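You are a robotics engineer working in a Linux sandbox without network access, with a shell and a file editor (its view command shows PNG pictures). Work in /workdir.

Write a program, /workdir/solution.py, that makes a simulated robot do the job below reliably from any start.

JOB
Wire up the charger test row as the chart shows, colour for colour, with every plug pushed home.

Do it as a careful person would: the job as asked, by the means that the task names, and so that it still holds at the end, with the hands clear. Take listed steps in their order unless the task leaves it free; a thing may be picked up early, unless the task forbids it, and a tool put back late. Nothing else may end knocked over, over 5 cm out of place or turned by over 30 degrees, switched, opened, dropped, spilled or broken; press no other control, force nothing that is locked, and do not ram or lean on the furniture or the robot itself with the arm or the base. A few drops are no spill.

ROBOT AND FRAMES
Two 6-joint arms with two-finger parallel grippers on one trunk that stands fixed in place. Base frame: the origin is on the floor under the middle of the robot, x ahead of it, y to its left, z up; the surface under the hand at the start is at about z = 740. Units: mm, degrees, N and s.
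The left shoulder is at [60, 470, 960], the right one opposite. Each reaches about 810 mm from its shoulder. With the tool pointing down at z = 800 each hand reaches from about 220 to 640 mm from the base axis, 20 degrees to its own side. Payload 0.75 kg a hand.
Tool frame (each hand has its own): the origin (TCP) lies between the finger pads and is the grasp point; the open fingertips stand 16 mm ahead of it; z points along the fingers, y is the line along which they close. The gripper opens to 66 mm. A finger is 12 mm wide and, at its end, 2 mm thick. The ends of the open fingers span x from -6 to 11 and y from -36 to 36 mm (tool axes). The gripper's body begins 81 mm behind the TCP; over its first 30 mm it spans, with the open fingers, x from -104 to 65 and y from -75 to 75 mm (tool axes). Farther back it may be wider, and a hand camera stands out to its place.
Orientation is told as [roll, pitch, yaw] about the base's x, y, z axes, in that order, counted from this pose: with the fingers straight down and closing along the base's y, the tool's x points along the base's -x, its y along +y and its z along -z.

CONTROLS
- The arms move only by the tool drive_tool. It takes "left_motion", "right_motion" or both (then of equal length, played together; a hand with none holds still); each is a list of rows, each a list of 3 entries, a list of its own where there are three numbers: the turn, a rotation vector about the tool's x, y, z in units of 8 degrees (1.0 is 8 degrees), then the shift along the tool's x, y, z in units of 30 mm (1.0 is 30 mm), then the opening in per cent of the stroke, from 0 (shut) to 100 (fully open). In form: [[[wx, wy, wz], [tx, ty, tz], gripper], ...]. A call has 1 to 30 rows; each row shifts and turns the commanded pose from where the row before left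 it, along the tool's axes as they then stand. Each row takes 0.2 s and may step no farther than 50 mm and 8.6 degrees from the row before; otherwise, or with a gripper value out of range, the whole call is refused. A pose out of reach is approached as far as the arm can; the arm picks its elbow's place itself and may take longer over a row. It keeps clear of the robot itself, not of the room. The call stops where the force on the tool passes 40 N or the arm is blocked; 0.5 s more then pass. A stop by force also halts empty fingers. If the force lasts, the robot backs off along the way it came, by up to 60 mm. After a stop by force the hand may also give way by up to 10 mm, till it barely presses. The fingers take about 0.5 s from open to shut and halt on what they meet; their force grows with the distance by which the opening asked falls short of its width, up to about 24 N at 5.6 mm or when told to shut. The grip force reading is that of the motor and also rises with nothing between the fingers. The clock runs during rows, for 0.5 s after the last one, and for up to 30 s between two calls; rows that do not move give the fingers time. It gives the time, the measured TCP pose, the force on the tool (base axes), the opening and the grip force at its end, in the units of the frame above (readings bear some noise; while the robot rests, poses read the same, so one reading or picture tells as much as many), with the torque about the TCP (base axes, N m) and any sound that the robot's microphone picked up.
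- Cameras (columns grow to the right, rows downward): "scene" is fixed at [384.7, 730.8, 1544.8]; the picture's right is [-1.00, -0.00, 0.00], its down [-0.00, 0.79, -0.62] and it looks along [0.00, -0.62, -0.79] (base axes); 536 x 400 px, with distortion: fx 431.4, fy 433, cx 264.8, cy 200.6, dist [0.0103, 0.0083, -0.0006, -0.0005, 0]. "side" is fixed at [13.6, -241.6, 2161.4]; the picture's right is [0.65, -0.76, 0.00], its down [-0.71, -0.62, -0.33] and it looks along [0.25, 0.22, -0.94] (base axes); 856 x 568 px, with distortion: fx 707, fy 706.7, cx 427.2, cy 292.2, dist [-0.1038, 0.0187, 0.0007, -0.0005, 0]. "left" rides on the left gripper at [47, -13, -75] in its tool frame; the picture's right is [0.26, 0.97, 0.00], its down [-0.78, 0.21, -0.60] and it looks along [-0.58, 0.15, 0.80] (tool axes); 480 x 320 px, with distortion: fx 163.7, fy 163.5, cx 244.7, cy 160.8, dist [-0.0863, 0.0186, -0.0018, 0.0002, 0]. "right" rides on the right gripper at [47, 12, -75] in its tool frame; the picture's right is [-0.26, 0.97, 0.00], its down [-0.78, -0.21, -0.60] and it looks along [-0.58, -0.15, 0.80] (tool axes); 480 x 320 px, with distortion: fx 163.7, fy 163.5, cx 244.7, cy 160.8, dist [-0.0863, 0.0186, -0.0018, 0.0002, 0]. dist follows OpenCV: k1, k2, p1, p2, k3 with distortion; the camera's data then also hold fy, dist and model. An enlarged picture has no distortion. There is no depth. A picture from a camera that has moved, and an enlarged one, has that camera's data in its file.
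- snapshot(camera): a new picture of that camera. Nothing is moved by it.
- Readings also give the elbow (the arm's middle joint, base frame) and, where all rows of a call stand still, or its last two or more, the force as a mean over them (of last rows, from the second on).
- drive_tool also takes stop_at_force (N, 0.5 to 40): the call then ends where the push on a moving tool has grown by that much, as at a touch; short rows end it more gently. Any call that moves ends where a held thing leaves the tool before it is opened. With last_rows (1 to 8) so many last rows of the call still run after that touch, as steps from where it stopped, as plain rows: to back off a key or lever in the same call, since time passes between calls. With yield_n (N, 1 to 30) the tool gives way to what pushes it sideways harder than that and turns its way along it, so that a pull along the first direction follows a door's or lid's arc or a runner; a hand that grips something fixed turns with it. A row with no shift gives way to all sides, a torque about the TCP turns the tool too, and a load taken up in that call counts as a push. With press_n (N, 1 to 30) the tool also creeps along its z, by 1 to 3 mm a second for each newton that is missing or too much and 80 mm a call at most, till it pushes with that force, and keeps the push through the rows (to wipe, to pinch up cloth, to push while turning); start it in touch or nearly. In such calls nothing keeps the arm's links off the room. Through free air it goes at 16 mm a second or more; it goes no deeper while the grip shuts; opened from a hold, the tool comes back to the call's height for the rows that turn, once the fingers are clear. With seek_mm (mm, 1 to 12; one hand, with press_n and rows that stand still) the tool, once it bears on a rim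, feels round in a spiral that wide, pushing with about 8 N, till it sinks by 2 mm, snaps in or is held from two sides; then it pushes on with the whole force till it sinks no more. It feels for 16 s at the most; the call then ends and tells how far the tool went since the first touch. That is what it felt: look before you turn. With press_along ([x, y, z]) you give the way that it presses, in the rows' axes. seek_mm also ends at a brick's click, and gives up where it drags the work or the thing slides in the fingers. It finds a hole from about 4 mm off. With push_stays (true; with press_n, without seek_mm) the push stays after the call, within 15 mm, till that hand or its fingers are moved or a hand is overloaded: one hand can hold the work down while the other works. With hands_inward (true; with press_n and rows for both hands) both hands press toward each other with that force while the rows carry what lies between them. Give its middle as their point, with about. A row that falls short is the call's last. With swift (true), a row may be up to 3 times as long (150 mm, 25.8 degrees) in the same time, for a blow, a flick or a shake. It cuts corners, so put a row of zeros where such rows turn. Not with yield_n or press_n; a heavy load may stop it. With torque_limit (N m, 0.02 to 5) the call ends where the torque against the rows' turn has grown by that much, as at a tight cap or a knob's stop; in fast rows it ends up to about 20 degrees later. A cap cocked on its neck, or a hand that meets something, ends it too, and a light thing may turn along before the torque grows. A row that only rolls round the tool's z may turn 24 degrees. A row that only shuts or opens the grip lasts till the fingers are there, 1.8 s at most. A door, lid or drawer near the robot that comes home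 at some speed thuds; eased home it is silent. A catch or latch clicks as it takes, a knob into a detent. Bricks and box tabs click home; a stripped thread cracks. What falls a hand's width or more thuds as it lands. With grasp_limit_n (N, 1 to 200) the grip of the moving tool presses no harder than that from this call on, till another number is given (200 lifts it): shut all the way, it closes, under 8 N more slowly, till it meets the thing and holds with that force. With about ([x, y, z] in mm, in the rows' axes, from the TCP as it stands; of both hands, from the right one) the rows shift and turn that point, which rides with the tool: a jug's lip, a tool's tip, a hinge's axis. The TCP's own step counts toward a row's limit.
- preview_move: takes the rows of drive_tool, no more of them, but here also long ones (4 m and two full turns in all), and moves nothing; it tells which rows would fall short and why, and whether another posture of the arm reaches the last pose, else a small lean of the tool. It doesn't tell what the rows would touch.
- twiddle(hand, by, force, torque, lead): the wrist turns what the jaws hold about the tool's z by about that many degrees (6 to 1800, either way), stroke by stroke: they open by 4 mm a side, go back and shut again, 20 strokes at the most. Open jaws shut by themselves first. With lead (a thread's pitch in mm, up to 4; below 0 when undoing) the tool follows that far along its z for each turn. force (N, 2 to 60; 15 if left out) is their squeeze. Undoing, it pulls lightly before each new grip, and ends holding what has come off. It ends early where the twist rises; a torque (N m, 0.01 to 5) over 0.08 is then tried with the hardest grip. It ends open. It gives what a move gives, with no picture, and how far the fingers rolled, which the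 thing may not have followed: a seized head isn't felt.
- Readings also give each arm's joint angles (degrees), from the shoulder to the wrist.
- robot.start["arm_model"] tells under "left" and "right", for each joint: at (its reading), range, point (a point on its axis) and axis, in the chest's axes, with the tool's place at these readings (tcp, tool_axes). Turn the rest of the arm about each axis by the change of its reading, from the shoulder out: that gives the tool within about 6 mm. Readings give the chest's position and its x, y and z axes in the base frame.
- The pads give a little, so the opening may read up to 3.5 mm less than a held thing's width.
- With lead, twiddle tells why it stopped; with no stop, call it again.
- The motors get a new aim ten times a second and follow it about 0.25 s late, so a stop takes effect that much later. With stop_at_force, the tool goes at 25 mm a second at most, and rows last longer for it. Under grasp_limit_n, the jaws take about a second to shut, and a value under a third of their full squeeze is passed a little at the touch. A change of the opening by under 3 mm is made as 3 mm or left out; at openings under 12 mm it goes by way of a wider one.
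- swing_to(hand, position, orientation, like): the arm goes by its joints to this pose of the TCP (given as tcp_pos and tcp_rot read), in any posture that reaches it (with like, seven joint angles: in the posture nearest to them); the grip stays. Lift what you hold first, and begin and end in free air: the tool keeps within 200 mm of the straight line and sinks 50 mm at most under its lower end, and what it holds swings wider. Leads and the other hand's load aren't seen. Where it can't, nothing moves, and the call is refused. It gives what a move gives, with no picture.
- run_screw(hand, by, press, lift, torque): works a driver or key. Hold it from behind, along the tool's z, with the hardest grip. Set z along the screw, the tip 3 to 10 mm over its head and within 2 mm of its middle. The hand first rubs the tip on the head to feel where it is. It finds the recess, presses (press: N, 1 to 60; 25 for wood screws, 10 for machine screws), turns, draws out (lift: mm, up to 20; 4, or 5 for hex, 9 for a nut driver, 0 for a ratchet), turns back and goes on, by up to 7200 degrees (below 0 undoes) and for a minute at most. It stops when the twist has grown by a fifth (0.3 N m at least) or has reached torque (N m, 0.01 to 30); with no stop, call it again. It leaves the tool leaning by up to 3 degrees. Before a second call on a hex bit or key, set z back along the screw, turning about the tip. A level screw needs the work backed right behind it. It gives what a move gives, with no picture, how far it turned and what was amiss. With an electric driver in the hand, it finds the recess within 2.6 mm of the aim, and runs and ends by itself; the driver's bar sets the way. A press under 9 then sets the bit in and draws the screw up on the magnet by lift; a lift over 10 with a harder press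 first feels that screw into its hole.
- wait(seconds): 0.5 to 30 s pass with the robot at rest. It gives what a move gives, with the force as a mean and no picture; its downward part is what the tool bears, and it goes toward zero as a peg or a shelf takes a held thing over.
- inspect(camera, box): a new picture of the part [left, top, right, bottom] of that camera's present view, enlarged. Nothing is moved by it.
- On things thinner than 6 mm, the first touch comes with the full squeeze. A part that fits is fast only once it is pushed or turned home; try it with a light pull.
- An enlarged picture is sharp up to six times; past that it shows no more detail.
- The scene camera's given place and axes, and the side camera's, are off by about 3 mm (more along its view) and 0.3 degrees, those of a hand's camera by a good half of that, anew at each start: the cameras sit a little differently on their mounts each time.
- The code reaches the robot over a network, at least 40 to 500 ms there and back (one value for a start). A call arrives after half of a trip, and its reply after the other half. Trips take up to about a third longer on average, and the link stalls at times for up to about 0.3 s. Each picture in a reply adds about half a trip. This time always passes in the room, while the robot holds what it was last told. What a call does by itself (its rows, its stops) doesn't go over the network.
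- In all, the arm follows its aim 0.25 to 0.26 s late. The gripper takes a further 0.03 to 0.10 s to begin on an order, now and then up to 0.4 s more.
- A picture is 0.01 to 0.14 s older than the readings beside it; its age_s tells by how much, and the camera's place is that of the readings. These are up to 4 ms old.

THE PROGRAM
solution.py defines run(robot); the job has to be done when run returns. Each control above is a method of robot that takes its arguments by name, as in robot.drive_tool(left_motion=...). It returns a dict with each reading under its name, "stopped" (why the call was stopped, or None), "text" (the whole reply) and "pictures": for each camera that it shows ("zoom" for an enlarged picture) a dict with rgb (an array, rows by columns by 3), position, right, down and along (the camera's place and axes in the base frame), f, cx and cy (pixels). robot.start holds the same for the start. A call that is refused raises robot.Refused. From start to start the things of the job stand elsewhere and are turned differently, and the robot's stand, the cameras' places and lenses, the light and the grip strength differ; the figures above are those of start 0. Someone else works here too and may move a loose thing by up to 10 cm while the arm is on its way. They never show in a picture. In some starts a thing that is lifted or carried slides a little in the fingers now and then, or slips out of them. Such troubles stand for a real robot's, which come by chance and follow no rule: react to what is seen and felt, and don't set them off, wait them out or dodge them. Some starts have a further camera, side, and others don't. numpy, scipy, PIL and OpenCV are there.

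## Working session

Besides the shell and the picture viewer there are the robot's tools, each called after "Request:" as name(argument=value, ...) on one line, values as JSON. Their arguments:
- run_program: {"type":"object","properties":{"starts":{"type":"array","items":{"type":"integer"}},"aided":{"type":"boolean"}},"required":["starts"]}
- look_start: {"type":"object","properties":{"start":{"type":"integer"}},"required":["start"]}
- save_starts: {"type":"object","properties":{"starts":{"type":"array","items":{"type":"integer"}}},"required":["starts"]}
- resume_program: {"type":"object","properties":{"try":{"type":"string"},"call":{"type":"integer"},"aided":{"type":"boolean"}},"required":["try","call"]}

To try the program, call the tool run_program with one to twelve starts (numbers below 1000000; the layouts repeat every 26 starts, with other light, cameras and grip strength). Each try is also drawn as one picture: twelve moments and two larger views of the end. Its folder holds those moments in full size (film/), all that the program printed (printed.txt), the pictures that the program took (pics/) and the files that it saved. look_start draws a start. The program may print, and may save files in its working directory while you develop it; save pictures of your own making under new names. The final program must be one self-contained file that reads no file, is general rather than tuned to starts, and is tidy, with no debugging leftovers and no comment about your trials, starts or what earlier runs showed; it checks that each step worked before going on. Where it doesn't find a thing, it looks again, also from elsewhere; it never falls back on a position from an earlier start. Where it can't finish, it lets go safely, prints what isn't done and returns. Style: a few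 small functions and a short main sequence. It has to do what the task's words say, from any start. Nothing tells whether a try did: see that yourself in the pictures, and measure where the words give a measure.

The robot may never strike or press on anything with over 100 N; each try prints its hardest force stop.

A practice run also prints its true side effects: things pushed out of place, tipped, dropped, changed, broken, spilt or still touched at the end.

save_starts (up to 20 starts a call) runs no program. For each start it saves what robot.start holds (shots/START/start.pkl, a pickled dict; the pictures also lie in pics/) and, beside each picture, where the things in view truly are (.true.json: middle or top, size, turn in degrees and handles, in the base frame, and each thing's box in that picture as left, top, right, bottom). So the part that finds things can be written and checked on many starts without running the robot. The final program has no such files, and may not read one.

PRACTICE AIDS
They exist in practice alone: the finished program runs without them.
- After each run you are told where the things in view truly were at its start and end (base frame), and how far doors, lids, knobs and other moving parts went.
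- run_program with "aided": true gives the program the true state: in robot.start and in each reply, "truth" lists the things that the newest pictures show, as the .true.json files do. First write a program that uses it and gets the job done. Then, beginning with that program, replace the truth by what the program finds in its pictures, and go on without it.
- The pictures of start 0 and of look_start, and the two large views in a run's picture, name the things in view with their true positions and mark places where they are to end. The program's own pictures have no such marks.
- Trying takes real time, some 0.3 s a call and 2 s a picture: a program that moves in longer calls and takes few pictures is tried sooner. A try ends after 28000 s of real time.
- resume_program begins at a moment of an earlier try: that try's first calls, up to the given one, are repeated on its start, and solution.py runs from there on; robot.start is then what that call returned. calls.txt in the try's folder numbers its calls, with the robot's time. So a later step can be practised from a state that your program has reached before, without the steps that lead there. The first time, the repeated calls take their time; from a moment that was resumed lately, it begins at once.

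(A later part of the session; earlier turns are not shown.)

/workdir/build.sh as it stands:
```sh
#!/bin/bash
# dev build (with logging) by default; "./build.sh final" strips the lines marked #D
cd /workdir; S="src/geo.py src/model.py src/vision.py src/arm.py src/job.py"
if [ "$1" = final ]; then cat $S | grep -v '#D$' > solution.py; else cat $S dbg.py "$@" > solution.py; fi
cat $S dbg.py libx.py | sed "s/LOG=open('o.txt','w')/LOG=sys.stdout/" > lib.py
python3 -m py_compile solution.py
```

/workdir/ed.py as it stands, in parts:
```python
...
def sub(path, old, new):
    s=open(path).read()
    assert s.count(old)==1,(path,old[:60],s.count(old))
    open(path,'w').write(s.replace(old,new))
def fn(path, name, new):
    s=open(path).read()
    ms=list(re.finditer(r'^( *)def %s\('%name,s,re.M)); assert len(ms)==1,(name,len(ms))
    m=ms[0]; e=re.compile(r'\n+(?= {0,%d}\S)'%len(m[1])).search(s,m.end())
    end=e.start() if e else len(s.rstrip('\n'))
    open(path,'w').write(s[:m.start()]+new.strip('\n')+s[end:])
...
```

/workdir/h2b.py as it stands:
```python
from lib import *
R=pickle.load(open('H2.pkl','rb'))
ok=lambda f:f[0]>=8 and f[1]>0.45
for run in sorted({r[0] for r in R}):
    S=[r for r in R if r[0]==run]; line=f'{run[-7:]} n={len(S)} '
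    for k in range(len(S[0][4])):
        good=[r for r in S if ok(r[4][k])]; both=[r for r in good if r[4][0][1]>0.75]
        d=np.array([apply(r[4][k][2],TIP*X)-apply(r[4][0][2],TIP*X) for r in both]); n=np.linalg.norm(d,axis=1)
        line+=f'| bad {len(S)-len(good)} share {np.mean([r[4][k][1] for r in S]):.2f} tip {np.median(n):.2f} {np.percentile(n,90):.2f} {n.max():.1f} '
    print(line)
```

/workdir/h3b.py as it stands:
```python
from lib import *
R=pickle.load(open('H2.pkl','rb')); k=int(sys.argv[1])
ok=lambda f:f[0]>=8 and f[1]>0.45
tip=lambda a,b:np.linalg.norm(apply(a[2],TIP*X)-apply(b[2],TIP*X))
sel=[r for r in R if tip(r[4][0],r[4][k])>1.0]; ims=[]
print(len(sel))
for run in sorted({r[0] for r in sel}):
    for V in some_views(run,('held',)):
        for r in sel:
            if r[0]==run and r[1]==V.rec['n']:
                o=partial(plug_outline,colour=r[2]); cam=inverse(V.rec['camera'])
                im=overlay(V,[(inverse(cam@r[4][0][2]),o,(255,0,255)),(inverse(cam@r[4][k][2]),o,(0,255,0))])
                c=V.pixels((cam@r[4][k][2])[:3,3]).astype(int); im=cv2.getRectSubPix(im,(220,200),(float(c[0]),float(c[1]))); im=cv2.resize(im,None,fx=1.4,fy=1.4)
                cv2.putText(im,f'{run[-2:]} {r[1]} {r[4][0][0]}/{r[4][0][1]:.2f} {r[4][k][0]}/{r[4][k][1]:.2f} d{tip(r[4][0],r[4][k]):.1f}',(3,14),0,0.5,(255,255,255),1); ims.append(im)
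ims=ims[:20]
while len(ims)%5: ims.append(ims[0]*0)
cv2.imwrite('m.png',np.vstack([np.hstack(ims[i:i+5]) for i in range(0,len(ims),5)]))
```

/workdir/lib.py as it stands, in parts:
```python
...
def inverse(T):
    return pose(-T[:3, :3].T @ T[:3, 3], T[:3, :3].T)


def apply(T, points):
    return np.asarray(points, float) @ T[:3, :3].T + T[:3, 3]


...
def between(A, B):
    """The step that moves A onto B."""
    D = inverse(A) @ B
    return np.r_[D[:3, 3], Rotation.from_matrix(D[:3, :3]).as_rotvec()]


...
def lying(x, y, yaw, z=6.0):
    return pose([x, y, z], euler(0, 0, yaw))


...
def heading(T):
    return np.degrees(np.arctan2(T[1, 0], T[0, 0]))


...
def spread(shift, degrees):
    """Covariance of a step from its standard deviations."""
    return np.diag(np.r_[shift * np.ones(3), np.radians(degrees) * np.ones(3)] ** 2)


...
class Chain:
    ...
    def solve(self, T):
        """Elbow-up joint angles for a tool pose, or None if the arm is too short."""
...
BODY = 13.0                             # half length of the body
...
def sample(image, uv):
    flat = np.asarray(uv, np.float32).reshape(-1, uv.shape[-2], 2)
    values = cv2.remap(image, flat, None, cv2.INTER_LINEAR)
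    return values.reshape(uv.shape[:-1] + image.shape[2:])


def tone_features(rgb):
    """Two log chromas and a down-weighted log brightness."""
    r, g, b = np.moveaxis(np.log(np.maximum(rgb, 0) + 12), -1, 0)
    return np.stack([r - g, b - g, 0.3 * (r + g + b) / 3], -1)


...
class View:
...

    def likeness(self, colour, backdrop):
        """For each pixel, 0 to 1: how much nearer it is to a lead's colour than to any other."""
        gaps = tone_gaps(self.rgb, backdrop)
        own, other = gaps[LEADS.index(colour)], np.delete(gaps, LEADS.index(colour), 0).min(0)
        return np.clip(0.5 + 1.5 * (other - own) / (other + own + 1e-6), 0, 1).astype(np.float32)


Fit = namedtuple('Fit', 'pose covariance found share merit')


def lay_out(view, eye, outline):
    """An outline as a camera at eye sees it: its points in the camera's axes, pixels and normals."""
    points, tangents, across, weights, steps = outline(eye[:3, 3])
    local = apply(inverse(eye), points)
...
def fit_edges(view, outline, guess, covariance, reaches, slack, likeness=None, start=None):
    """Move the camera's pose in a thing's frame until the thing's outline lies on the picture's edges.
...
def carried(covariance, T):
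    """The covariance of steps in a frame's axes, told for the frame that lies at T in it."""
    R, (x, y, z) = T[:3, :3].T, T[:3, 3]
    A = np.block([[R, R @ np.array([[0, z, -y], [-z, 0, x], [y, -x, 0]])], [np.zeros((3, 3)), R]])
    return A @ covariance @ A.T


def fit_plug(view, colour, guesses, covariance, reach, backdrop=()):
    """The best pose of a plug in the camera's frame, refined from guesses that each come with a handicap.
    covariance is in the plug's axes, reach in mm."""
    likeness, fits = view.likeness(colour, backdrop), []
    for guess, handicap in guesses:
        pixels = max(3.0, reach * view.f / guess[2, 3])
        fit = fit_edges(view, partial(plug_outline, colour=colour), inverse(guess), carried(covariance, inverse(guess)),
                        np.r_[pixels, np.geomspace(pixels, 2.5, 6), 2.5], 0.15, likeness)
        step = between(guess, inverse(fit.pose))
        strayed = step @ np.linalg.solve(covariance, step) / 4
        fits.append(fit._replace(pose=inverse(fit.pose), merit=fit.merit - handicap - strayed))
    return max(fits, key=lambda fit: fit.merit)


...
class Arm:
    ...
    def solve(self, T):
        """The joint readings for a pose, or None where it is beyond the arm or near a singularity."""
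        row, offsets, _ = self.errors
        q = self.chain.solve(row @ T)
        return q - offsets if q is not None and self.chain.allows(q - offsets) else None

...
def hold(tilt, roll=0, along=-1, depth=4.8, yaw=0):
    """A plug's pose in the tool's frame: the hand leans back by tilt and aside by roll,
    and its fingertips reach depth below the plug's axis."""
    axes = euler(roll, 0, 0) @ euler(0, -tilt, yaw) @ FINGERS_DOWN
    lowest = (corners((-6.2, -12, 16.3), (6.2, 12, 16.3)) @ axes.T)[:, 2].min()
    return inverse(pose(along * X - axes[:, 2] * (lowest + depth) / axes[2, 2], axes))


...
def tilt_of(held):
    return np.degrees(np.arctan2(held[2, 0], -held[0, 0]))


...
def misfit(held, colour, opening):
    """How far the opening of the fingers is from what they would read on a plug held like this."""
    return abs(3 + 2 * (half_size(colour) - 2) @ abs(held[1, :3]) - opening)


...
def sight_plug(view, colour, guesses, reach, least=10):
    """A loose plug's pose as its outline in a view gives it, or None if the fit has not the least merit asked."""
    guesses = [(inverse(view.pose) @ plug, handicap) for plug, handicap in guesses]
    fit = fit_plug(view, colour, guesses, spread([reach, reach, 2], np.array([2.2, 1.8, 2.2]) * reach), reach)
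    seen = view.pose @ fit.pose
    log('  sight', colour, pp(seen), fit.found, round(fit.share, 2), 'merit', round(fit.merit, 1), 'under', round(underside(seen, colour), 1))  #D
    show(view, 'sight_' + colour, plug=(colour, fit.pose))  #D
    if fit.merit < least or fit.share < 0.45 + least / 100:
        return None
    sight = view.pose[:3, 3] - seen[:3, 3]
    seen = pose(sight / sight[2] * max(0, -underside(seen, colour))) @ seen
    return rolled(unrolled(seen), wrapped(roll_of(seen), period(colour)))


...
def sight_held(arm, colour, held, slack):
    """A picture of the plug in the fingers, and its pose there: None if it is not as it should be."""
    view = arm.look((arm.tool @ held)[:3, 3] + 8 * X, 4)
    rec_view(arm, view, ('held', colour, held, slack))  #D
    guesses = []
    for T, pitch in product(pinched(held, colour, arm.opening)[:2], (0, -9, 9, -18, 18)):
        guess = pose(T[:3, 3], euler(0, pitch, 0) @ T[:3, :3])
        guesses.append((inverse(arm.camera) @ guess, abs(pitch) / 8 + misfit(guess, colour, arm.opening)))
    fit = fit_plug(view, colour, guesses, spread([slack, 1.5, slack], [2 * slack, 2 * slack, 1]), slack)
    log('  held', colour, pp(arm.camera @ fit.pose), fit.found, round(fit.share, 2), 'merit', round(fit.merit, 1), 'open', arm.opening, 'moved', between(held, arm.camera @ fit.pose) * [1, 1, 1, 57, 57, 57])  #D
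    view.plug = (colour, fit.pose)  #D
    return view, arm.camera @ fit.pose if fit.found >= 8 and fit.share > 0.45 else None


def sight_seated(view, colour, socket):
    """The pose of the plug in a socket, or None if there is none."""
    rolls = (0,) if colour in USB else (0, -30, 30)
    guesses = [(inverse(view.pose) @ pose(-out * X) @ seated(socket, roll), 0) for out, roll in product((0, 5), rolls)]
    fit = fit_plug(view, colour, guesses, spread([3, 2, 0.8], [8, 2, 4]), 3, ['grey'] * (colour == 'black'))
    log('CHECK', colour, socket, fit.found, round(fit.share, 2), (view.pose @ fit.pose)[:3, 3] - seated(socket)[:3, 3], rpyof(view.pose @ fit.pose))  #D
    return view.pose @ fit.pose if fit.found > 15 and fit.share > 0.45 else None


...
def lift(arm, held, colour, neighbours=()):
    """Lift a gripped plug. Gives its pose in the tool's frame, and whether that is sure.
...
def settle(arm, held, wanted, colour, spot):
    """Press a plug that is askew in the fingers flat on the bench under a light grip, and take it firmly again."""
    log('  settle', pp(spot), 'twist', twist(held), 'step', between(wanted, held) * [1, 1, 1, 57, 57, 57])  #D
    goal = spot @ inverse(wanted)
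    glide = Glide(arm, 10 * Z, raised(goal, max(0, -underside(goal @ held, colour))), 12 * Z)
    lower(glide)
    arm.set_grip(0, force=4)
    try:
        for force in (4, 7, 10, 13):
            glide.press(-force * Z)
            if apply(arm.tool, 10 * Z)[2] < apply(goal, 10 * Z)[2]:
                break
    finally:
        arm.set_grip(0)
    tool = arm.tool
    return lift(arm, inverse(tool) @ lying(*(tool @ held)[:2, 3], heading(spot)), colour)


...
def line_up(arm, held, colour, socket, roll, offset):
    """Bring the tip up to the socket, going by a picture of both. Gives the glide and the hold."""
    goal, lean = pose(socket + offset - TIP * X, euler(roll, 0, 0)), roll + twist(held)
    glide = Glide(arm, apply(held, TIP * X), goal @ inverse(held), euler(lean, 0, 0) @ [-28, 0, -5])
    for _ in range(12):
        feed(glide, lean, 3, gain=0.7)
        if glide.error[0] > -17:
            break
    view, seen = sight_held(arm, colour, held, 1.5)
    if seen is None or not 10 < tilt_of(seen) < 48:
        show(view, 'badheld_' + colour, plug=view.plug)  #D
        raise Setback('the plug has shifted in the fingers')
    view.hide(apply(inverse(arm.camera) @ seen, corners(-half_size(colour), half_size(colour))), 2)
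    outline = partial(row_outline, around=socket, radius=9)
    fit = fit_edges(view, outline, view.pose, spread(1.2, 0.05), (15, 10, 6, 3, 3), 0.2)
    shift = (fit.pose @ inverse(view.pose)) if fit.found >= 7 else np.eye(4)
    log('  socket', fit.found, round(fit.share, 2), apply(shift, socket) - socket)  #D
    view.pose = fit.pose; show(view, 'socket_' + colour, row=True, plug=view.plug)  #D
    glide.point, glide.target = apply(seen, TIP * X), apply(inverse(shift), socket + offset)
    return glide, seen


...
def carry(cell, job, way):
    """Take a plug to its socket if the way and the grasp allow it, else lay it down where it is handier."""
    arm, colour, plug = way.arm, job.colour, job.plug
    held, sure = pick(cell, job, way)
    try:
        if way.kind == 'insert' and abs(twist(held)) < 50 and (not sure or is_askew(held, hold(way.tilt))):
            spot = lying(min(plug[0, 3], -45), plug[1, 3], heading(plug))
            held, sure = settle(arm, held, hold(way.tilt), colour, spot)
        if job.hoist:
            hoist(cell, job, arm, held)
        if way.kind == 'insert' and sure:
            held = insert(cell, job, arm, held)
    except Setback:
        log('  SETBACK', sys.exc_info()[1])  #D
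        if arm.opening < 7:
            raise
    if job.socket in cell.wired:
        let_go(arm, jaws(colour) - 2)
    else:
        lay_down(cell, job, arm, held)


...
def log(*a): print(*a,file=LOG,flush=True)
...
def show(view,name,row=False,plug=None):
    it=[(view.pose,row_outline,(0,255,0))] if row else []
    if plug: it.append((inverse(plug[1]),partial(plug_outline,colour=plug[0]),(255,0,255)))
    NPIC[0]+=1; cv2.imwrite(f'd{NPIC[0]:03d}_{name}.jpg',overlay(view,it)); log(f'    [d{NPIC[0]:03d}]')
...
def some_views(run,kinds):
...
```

View /workdir/m.png

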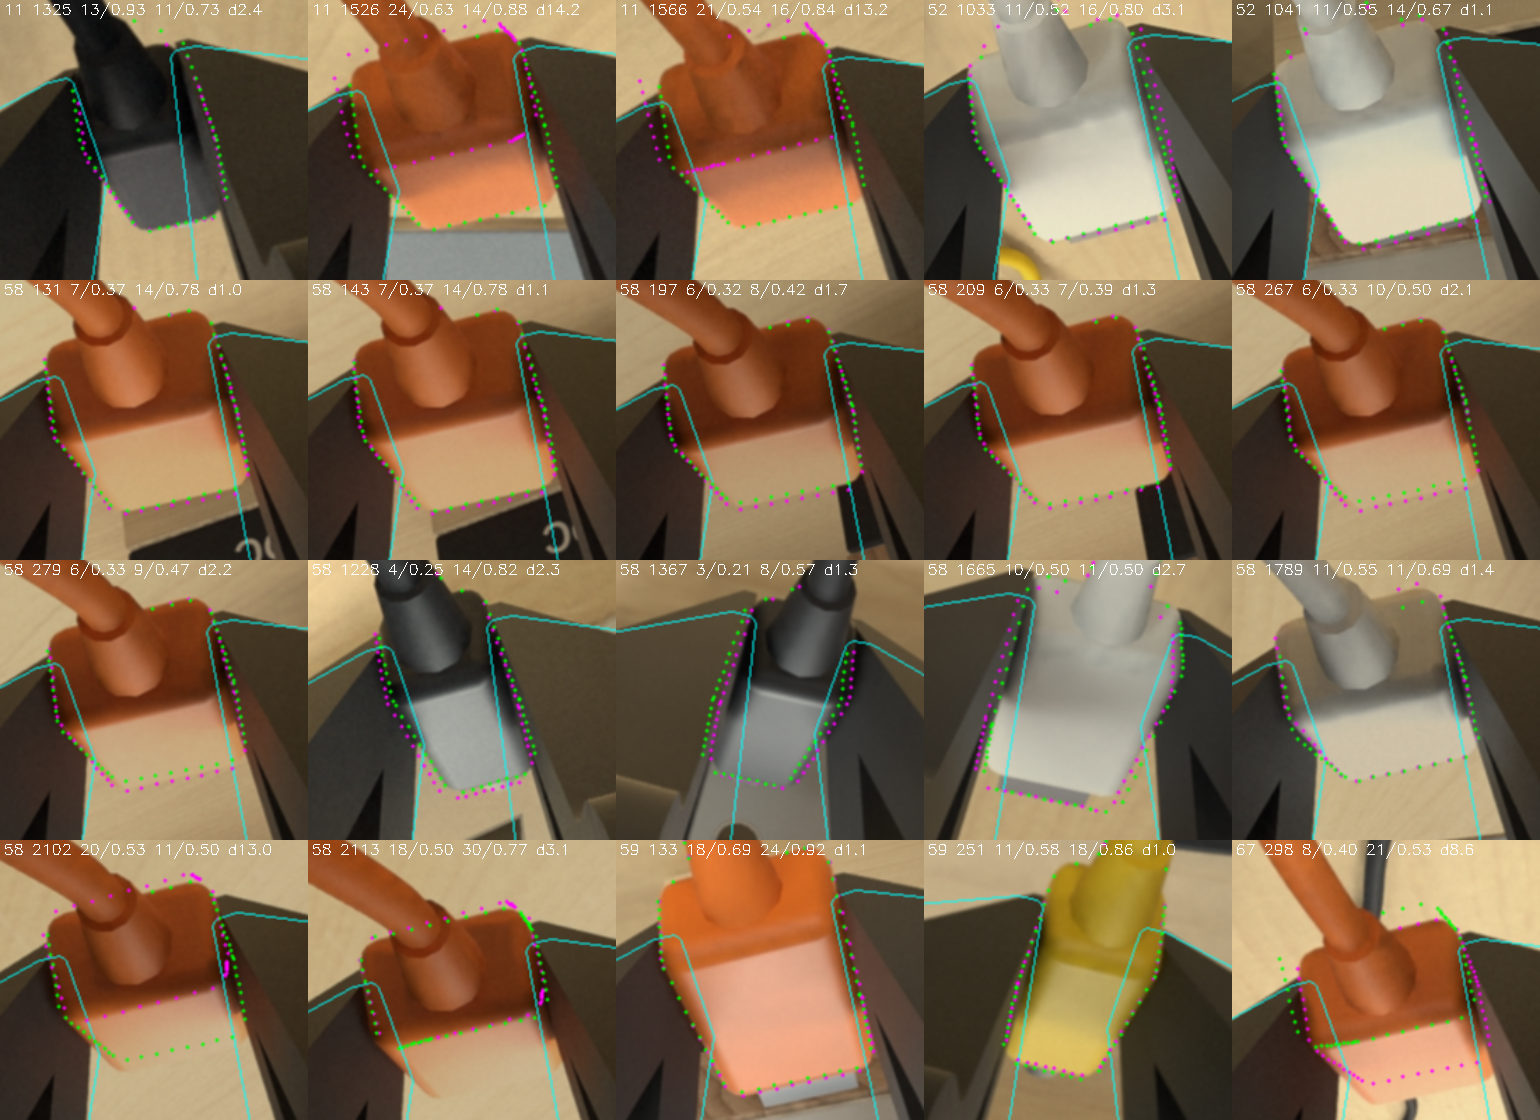

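```bash
cd /workdir && cat ed.py && python3 - <<'E'
from ed import *
fn(V,'fit_plug','''def fit_plug(view, colour, guesses, covariance, reach, likeness):
    """The best pose of a plug in the camera's frame, refined from guesses that each come with a handicap.
    covariance is in the plug's axes, reach in mm."""
    fits = []
    for guess, handicap in guesses:
        pixels = max(3.0, reach * view.f / guess[2, 3])
        fit = fit_edges(view, partial(plug_outline, colour=colour), inverse(guess), carried(covariance, inverse(guess)),
                        np.r_[pixels, np.geomspace(pixels, 2.5, 6), 2.5], 0.15, likeness)
        step = between(guess, inverse(fit.pose))
        strayed = step @ np.linalg.solve(covariance, step) / 4
        fits.append(fit._replace(pose=inverse(fit.pose), merit=fit.merit - handicap - strayed))
    return max(fits, key=lambda fit: fit.merit)
''')
sub(V,'''    def likeness(self, colour, backdrop):''','''    def likeness(self, colour, backdrop=()):''')
sub(V,'''        return np.clip(0.5 + 1.5 * (other - own) / (other + own + 1e-6), 0, 1).astype(np.float32)
''','''        return np.clip(0.5 + 1.5 * (other - own) / (other + own + 1e-6), 0, 1).astype(np.float32)

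    def glare(self, plug):
        """For each pixel, 0 to 1: how like it is to the top of a plug that is given in the camera's axes."""
        points = apply(plug, [[(x, y, 6) for y in (-2, 0, 2)] for x in (-5, 0, 5)])
        tones = tone_features(np.median(sample(self.rgb, self.pixels(points)), axis=1))
        gaps = np.linalg.norm(tone_features(self.rgb)[..., None, :] - tones, axis=-1).min(-1)
        return np.clip(2 - gaps / 0.045, 0, 1).astype(np.float32)
''')
sub(J,'''    fit = fit_plug(view, colour, guesses, spread([reach, reach, 2], np.array([2.2, 1.8, 2.2]) * reach), reach)
''','''    covariance = spread([reach, reach, 2], np.array([2.2, 1.8, 2.2]) * reach)
    fit = fit_plug(view, colour, guesses, covariance, reach, view.likeness(colour))
''')
sub(J,'''    fit = fit_plug(view, colour, guesses, spread([3, 2, 0.8], [8, 2, 4]), 3, ['grey'] * (colour == 'black'))
''','''    likeness = view.likeness(colour, ['grey'] * (colour == 'black'))
    fit = fit_plug(view, colour, guesses, spread([3, 2, 0.8], [8, 2, 4]), 3, likeness)
''')
sub(J,'''        guesses.append((inverse(arm.camera) @ guess, abs(pitch) / 8 + misfit(guess, colour, arm.opening)))
    fit = fit_plug(view, colour, guesses, spread([slack, 1.5, slack], [2 * slack, 2 * slack, 1]), slack)
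''','''        end_on = 45 < tilt_of(guess) < 90       # the plug's back alone fits such a pose too well
        guesses.append((inverse(arm.camera) @ guess, abs(pitch) / 8 + misfit(guess, colour, arm.opening) + 15 * end_on))
    likeness = np.maximum(view.likeness(colour), view.glare(guesses[0][0]))
    fit = fit_plug(view, colour, guesses, spread([slack, 1.5, slack], [2 * slack, 2 * slack, 1]), slack, likeness)
''')
E
./build.sh; cat > h6.py <<'E'
import lib,glob,io
from lib import *
from multiprocessing import Pool
cv2.setNumThreads(1); lib.LOG=io.StringIO()
R={(r[0],r[1]):r for r in pickle.load(open('H2.pkl','rb'))}
class A: pass
def fit(V):
    _,colour,held,slack=V.rec['tag']; a=A(); a.camera=V.rec['camera']; a.opening=V.rec['opening']; a.tool=V.rec['tool']; a.look=lambda *x:V
    keep=[]; f0=lib.fit_plug
    lib.rec_view=lambda *x:0
    lib.fit_plug=lambda *x:(keep.append(f0(*x)),keep[-1])[1]
    sight_held(a,colour,held,slack); lib.fit_plug=f0
    return keep[0]
def one(run):
    out=[]
    for V in some_views(run,('held',)):
        r=R[run,V.rec['n']]; F=fit(V); out.append((*r[:4],[r[4][1],(F.found,F.share,V.rec['camera']@F.pose)]))
    return out
if __name__=='__main__':
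    with Pool(2) as p: Q=sum(p.map(one,sorted(glob.glob('runs/033*'))),[])
    pickle.dump(Q,open('H3.pkl','wb'))
E
python3 h6.py; sed -i 's/H2.pkl/H3.pkl/' h2b.py h3b.py; python3 h2b.py; python3 h3b.py 1
```

```text
import re
def sub(path, old, new):
    s=open(path).read()
    assert s.count(old)==1,(path,old[:60],s.count(old))
    open(path,'w').write(s.replace(old,new))
def fn(path, name, new):
    s=open(path).read()
    ms=list(re.finditer(r'^( *)def %s\('%name,s,re.M)); assert len(ms)==1,(name,len(ms))
    m=ms[0]; e=re.compile(r'\n+(?= {0,%d}\S)'%len(m[1])).search(s,m.end())
    end=e.start() if e else len(s.rstrip('\n'))
    open(path,'w').write(s[:m.start()]+new.strip('\n')+s[end:])
J,V,A,M,G=('src/'+x+'.py' for x in 'job vision arm model geo'.split())
start11 n=52 | bad 0 share 0.86 tip 0.00 0.00 0.0 | bad 0 share 0.87 tip 0.01 0.20 0.4 
start52 n=50 | bad 0 share 0.86 tip 0.00 0.00 0.0 | bad 0 share 0.86 tip 0.00 0.04 0.3 
start53 n=37 | bad 1 share 0.89 tip 0.00 0.00 0.0 | bad 1 share 0.90 tip 0.01 0.08 0.2 
start54 n=49 | bad 1 share 0.85 tip 0.00 0.00 0.0 | bad 1 share 0.86 tip 0.01 0.13 0.5 
start55 n=34 | bad 0 share 0.92 tip 0.00 0.00 0.0 | bad 0 share 0.92 tip 0.01 0.12 0.4 
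start57 n=41 | bad 1 share 0.93 tip 0.00 0.00 0.0 | bad 0 share 0.93 tip 0.01 0.06 0.3 
start58 n=66 | bad 4 share 0.76 tip 0.00 0.00 0.0 | bad 4 share 0.77 tip 0.01 0.20 1.4 
start59 n=37 | bad 0 share 0.92 tip 0.00 0.00 0.0 | bad 0 share 0.92 tip 0.00 0.13 1.1 
start61 n=34 | bad 0 share 0.94 tip 0.00 0.00 0.0 | bad 0 share 0.94 tip 0.01 0.08 0.5 
start65 n=40 | bad 1 share 0.90 tip 0.00 0.00 0.0 | bad 1 share 0.90 tip 0.01 0.05 0.2 
start67 n=45 | bad 0 share 0.87 tip 0.00 0.00 0.0 | bad 0 share 0.87 tip 0.00 0.06 0.7 
start69 n=53 | bad 2 share 0.79 tip 0.00 0.00 0.0 | bad 2 share 0.79 tip 0.02 0.11 0.3 
14
```

View /workdir/m.png

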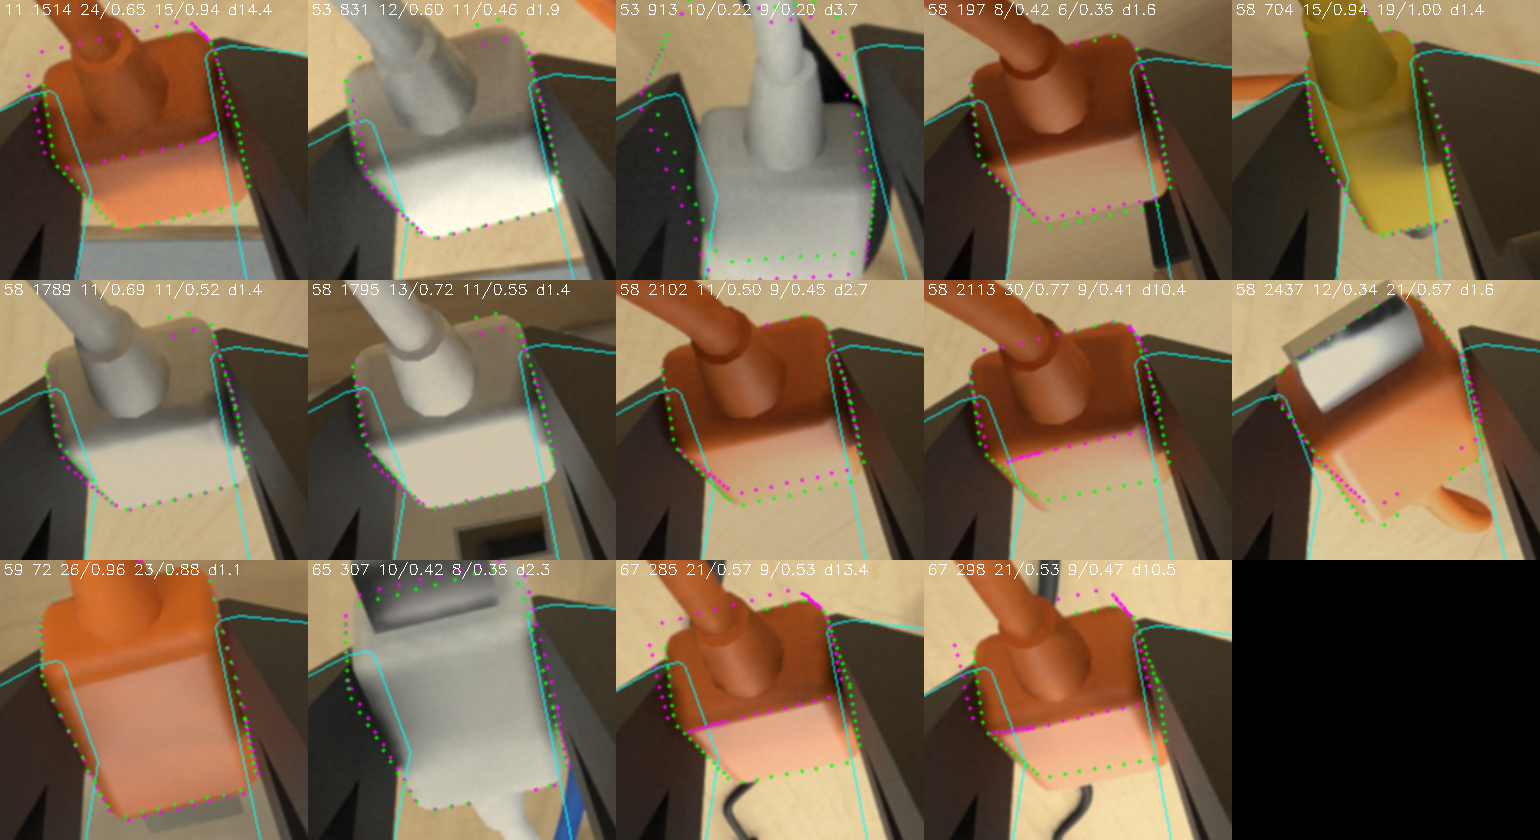

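```bash
cd /workdir && cp H3.pkl H2.pkl && python3 - <<'E'
from ed import *
fn(V,'glare','''    def sheen(self, plug):
        """For each pixel, 0 to 1: how like it is to the top or the back of a plug, in the light that these have here.
        The plug's pose is given in the camera's axes."""
        patches = [[(x, y, 6) for y in (-2, 0, 2)] for x in (-5, 0, 5)] + [[(-BODY, y, 1) for y in (-4.5, 0, 4.5)]]
        tones = tone_features(np.median(sample(self.rgb, self.pixels(apply(plug, patches))), axis=1))
        gaps = np.linalg.norm(tone_features(self.rgb)[..., None, :] - tones, axis=-1).min(-1)
        return np.clip(2 - gaps / 0.045, 0, 1).astype(np.float32)
''')
sub(J,'view.glare(','view.sheen(')
E
./build.sh; python3 h6.py;  python3 h2b.py; python3 h3b.py 1
```

```text
start11 n=52 | bad 0 share 0.87 tip 0.00 0.00 0.0 | bad 0 share 0.88 tip 0.00 0.04 0.4 
start52 n=50 | bad 0 share 0.86 tip 0.00 0.00 0.0 | bad 0 share 0.91 tip 0.00 0.02 0.2 
start53 n=37 | bad 1 share 0.90 tip 0.00 0.00 0.0 | bad 2 share 0.89 tip 0.00 0.02 0.1 
start54 n=49 | bad 1 share 0.86 tip 0.00 0.00 0.0 | bad 0 share 0.87 tip 0.00 0.03 0.4 
start55 n=34 | bad 0 share 0.92 tip 0.00 0.00 0.0 | bad 0 share 0.92 tip 0.00 0.02 0.1 
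start57 n=41 | bad 0 share 0.93 tip 0.00 0.00 0.0 | bad 0 share 0.93 tip 0.00 0.02 0.1 
start58 n=66 | bad 4 share 0.77 tip 0.00 0.00 0.0 | bad 4 share 0.78 tip 0.00 0.18 0.8 
start59 n=37 | bad 0 share 0.92 tip 0.00 0.00 0.0 | bad 0 share 0.93 tip 0.00 0.04 0.4 
start61 n=34 | bad 0 share 0.94 tip 0.00 0.00 0.0 | bad 0 share 0.94 tip 0.00 0.05 0.2 
start65 n=40 | bad 1 share 0.90 tip 0.00 0.00 0.0 | bad 1 share 0.90 tip 0.00 0.01 0.4 
start67 n=45 | bad 0 share 0.87 tip 0.00 0.00 0.0 | bad 0 share 0.87 tip 0.00 0.02 0.1 
start69 n=53 | bad 2 share 0.79 tip 0.00 0.00 0.0 | bad 0 share 0.83 tip 0.00 0.02 0.8 
19
```

View /workdir/m.png

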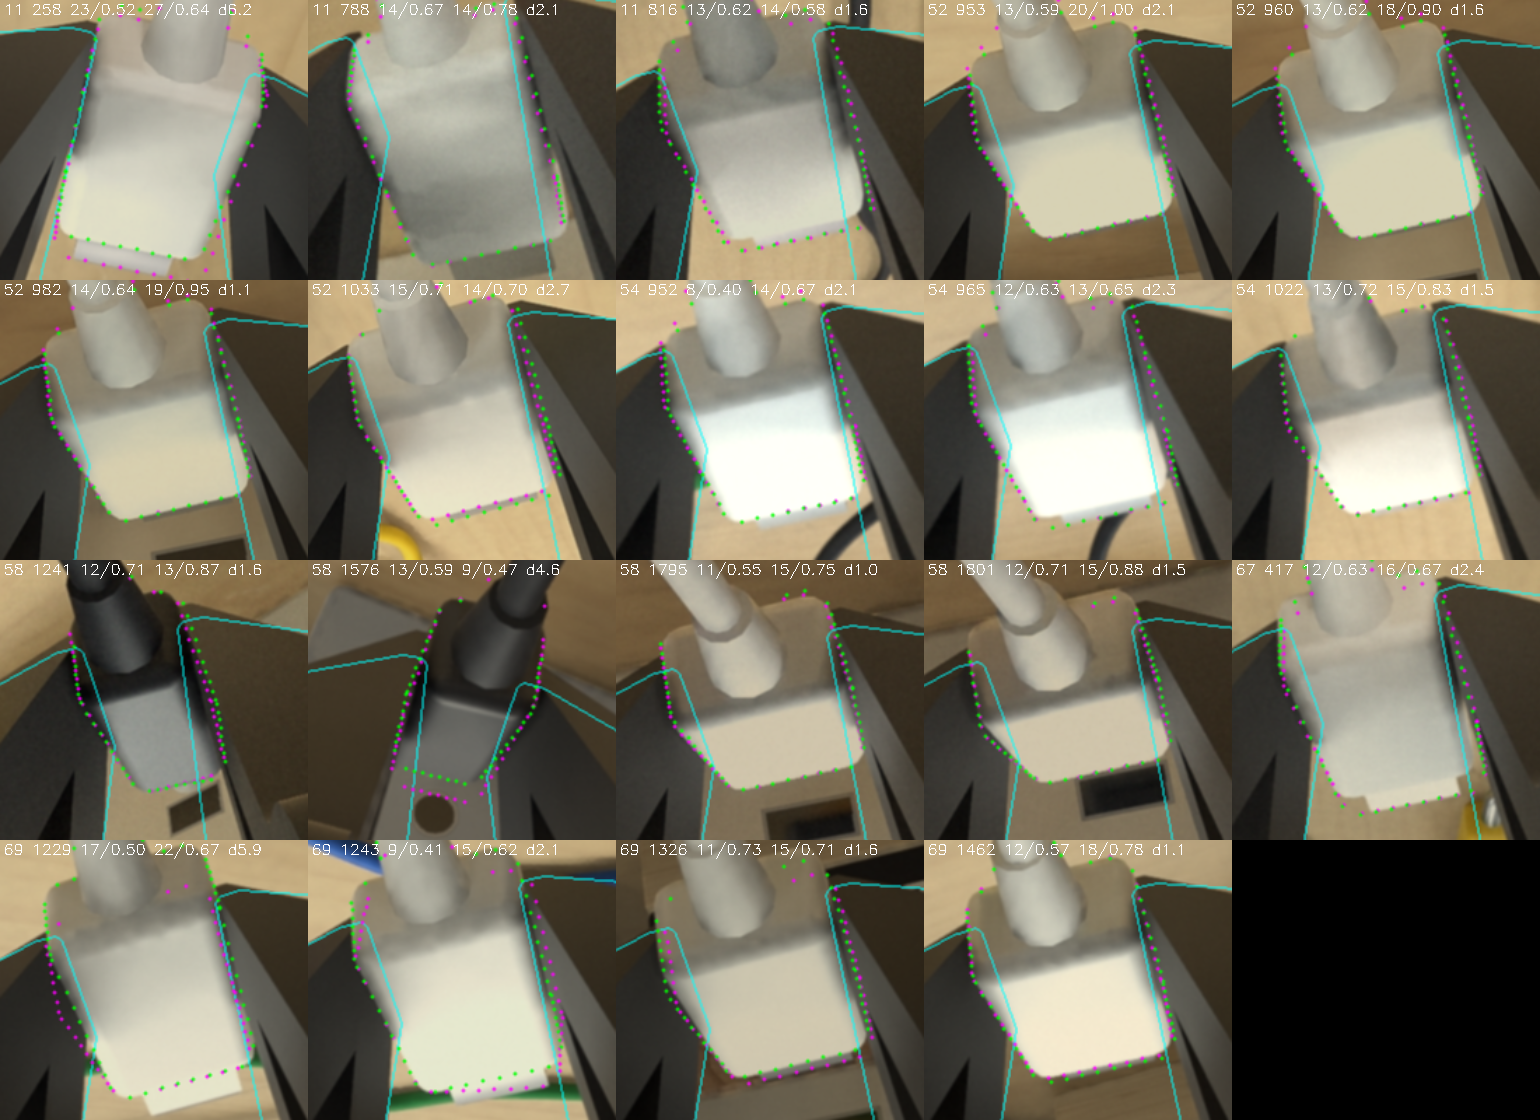

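```bash
cd /workdir && python3 - <<'E'
from ed import *
sub(J,'''    if seen is None or not 10 < tilt_of(seen) < 48:
        show(view, 'badheld_' + colour, plug=view.plug)  #D
''','''    if seen is None: log('  unseen')  #D
    seen = held if seen is None else seen
    if misfit(seen, colour, arm.opening) > 4 or not 10 < tilt_of(seen) < 48:
        show(view, 'badheld_' + colour, plug=view.plug)  #D
''')
sub(J,'''    return lift(arm, inverse(tool) @ lying(*(tool @ held)[:2, 3], heading(spot)), colour)
''','''    return lift(arm, inverse(tool) @ lying(*(tool @ held)[:2, 3], heading(spot)), colour)[0]
''')
sub(J,'''            held, sure = settle(arm, held, hold(way.tilt), colour, spot)''','''            held = settle(arm, held, hold(way.tilt), colour, spot)''')
sub(J,'''        if way.kind == 'insert' and sure:''','''        if way.kind == 'insert' and misfit(held, colour, arm.opening) < 2:''')
E
cat w.sh v.sh; ./v.sh runs/033_start11 200 | head -70
```

```text
#!/bin/bash
# only the steps that are not a plain direct insertion
./v.sh $1 400 | grep -E '\||LOST|END' | sed -E "s/ \('HOIST', '([LR])', '([^']*)'\)/ H\1\2/; s/ None#/#/" | sed 's/None None inf None/NONE/; s/SETBACK outer/SB/; s/another lead has come up with the plug/SNAG/; s/something is under the fingers/UNDER/; s/the fingers have not[a-z ]*/MISS/; s/ (\([0-9]*\), \(-\?[0-9]*\)) r/ r/; s/STOP force/F/g; s/lay down/lay/; s/insert \([LR]\) [0-9]/ins \1/; s/stage \([LR]\) [0-9]/stg \1/; s/ tw -\?[0-9]$//; s/ cl 0 0//; s/ r -\?[0-4]\([ |]\)/\1/; s/tug [a-z]* /tug /' | grep -vE "${3:-ins [LR]( cl [0-9] [0-9])?\|HOME$}" | cut -c1-${2:-170}
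#!/bin/bash
grep -E 'JOB|HOME|SETBACK|SHORT|END|plan|tug|settle|STOP|lay down|HEARD.*(pop|thud)|LOST|FAILED|RESEATED|no tug' $1/o.txt | sed -E 's/\(0.0, (-?[0-9]+)[^)]*\)/\1/; s/ t ([0-9]+)\.[0-9]* call [0-9]*/ t\1/; s/  */ /g; s/settle.*twist ([-0-9]*).*/settle \1/; s/STOP (left|right) .*(force|leav|left the|block).*/STOP \2/; s/SETBACK (outer )?stopped.*//; s/ 6\. *\] \[ *0\. 0\. / /; s/HEARD //; s/plan //; s/clutter/cl/; s/ lies/ r/; s/(pop|thud) (left|right).*/\U\1/' | cut -c1-110 | awk '{printf "%s%s", (/^(JOB|LOST|END)/?"\n":" |"), $0}' | sed -E 's/\[ /[/g; s/ \]/]/g; s/([0-9])\.[0-9]*/\1/g; s/(HOME|RESEATED) [a-z]* -?[0-9]*/\1/; s/^JOB //; s/ try /#/; s/\| /|/g; s/ \|/|/g; s/ [0-9]+\] \[-?[0-9]+ -?[0-9]+ / /g; s/left/L/g; s/right/R/g; s/ twist/ tw/' | cut -c1-${2:-260}; echo

red 219 [-8 463 80] ('HOIST', 'L', '[-90 163 -90]')#0 t96|stage L 0 (5, 0) r 0 cl 0 0|lay down [-100 180 -60] tw -2
red 219 [-99 182 -60] None#1 t214|insert L 0 (20, 0) r 1 cl 0 0|HOME
red 346 [-123 458 70] None#0 t272|insert L 0 (20, 0) r 2 cl 0 0|HOME
white -179 [-62 30 -90] ('HOIST', 'L', '[-208 -225 -110]')#0 t387|stage L 0 (20, 0) r -0 cl 0 0|lay down [-200 -60 90] tw 1
white -27 [-96 69 50] None#0 t510|turn R 4 (20, 24) r 89 cl 2 4|lay down [-100 0 60] tw -64
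white -27 [-76 -17 10] None#1 t608|turn L 4 (0, -32) r 89 cl 0 0|lay down [-100 -60 -60] tw 58
white -27 [-42 -20 0] None#2 t699|turn L 3 (10, -32) r -74 cl 0 0|lay down [-100 -80 -60] tw 42
white -27 [-75 -77 -40] None#3 t798|insert L 0 (30, -4) r -9 cl 0 0|settle 0|HOME
white -179 [-205 -140 -30] None#1 t922|turn L 4 (10, -32) r -89 cl 0 0|lay down [-100 -180 -90] tw 58
white -179 [-74 -132 10] None#2 t979|turn R 4 (10, 32) r 89 cl 0 0|lay down [-100 -160 30] tw -58
white -179 [-92 -162 10] None#3 t1037|turn R 3 (10, -32) r -88 cl 0 4|SETBACK outer the fingers have not got the neck
white -179 [-93 -165 0] None#4 t1081|turn R 4 (0, 32) r -89 cl 0 4|tug white [-114 -38 18] R 3 by [-20 34 0]|SETBACK outer the fingers have not got one cord
white -179 [-92 -165 0] None#5 t1120|turn R 4 (10, -32) r -89 cl 0 4|tug white [-159 -161 -12] R 2 by [-51 30 0]
white -179 [-152 -150 -20] None#6 t1164|turn L 4 (10, -32) r -89 cl 3 1|lay down [-200 80 90] tw 57
white -179 [-175 75 0] None#7 t1223|stage L 0 (20, 0) r 0 cl 0 0|lay down [-100 -20 0] tw 0
white -179 [-122 -12 70] None#8 t1269|insert R 0 (25, 0) r 6 cl 8 0|settle -23|SETBACK the plug has shifted in the fingers|lay down [-100 -160 30] tw 2
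white -179 [-102 -156 90] None#9 t1338|insert R 0 (30, 0) r -0 cl 0 0|HOME
yellow 179 [-108 -392 -80] ('HOIST', 'R', '[-207 181 110]')#0 t1503|stage R 0 (20, 0) r 1 cl 0 0|lay down [-200 80 60] tw 0
yellow 27 [-73 -160 -20] None#0 t1617|insert L 1 (39, 0) r 1 cl 0 0|HOME
yellow 179 [-231 126 80] None#1 t1717|stage L 0 (5, 0) r 1 cl 11 0|lay down [-200 80 30] tw -1
yellow 179 [-239 95 80] None#2 t1756|stage L 0 (20, 12) r 4 cl 9 0|lay down [-200 60 30] tw 1
yellow 179 [-245 77 80] None#3 t1795|stage L 0 (20, 12) r 4 cl 12 0|lay down [-100 80 0] tw 2
yellow 179 [-102 81 0] None#4 t1833|insert L 0 (30, 0) r -1 cl 0 0|HOME
black -99 [-128 141 90] ('HOIST', 'L', '[-127 -183 -80]')#0 t1956|stage L 0 (20, 0) r 2 cl 17 4|SETBACK outer the plug is not as it was
black -99 [-126 144 90] ('HOIST', 'L', '[-112 -183 -80]')#1 t1973|stage L 0 (20, 0) r 4 cl 17 6|tug black [-132 27 72] L 0 by [-84 -84 0]
black 99 [-95 -305 -50] ('HOIST', 'R', '[-52 123 80]')#0 t2074|stage R 0 (20, 0) r -2 cl 0 0|lay down [-200 80 90] tw -0
black 99 [-200 82 100] ('HOIST', 'R', '[-52 123 80]')#1 t2179|stage R 0 (35, 0) r -3 cl 0 0|lay down [-100 100 60] tw -0
black -99 [-105 107 70] ('HOIST', 'L', '[-127 -183 -80]')#2 t2305|stage L 0 (20, 0) r 0 cl 0 0|lay down [-100 -120 -30] tw -0
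orange -219 [-69 -390 -100] ('HOIST', 'R', '[-60 -159 90]')#0 t2420|insert R 0 (20, 0) r 1 cl 0 0|HOME
orange -346 False None#0 t2492
orange -346 [-69 -455 -60] None#0 t2496|insert R 0 (39, 0) r 1 cl 0 0|settle -0|SETBACK the plug has shifted in the fingers|lay down [-100 -360 -30] tw -0
orange -346 [-108 -382 -40] None#1 t2563|insert R 0 (39, 0) r 1 cl 0 0|settle 0|HOME
black -99 [-195 227 80] ('HOIST', 'L', '[-127 -183 -80]')#3 t2728|stage L 0 (20, 0) r -0 cl 0 0|lay down [-100 -120 -30] tw -0
black -99 [-99 -119 -30] None#4 t2844|insert R 0 (30, 0) r -1 cl 0 0|POP|HOME
LOST white -27 False
black 99 [-192 204 90] None#2 t2964|insert L 0 (30, 0) r -0 cl 0 0|HOME
white -27 [-13 1 40] None#4 t3075
white -27 False None#4 t3081|no tug
white -27 [-12 -0 50] None#5 t3166
white -27 False None#5 t3172|no tug
white -27 [-12 -2 40] None#6 t3262
white -27 False None#6 t3269|no tug
white -27 [-12 -2 40] None#7 t3362
white -27 False None#7 t3369|no tug
white -27 [-12 -2 40] None#8 t3465
white -27 False None#8 t3472|no tug
white -27 [-12 -0 40] None#9 t3553
white -27 False None#9 t3559|no tug
white -27 [-12 -0 40] None#10 t3658
white -27 False None#10 t3664|no tug
white -27 [-12 -0 40] None#11 t3763
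white -27 False None#11 t3769|no tug
white -27 [-12 -0 40] None#12 t3871
white -27 False None#12 t3877|no tug
white -27 [-12 -0 40] None#13 t3975
white -27 False None#13 t3981
white -27 [-10 -76 50] None#13 t4013
white -27 False None#13 t4020|no tug
green 139 [-195 -355 -90] ('HOIST', 'R', '[-135 181 90]')#0 t4101|stage R 0 (20, -12) r -6 cl 0 0|lay down [-100 -40 -30] tw 1
green 139 [-108 5 0] None#1 t4218|insert L 1 (35, -15) r -31 cl 0 0|settle -0|HOME
green -292 [-168 -347 -140] None#0 t4315|stage R 1 (5, 12) r 1 cl 0 0|lay down [-100 -340 -60] tw -1
green -292 [-107 -329 -50] None#1 t4377|stage R 0 (20, -12) r -18 cl 17 1|lay down [-120 -360 -60] tw 0|POP
green -292 [-123 -348 -80] None#2 t4434|insert R 1 (30, -17) r -35 cl 0 0|HOME
LOST orange -346 False
LOST orange -219 -1
orange -219 [-14 -223 11] None#1 t4514|stage R 0 (20, 0) r -0 cl 7 1|STOP force|STOP force|RESEATED
orange -346 [-89 -374 -10] None#2 t4554|insert R 0 (30, 0) r 1 cl 0 0|HOME
blue -139 [-244 312 90] ('HOIST', 'L', '[-135 -222 -90]')#0 t4688|stage L 0 (20, 0) r 0 cl 0 0|lay down [-160 -160 -60] tw -0
blue -139 [-158 -171 -70] None#1 t4822|insert R 0 (30, 0) r 0 cl 0 0|HOME
```

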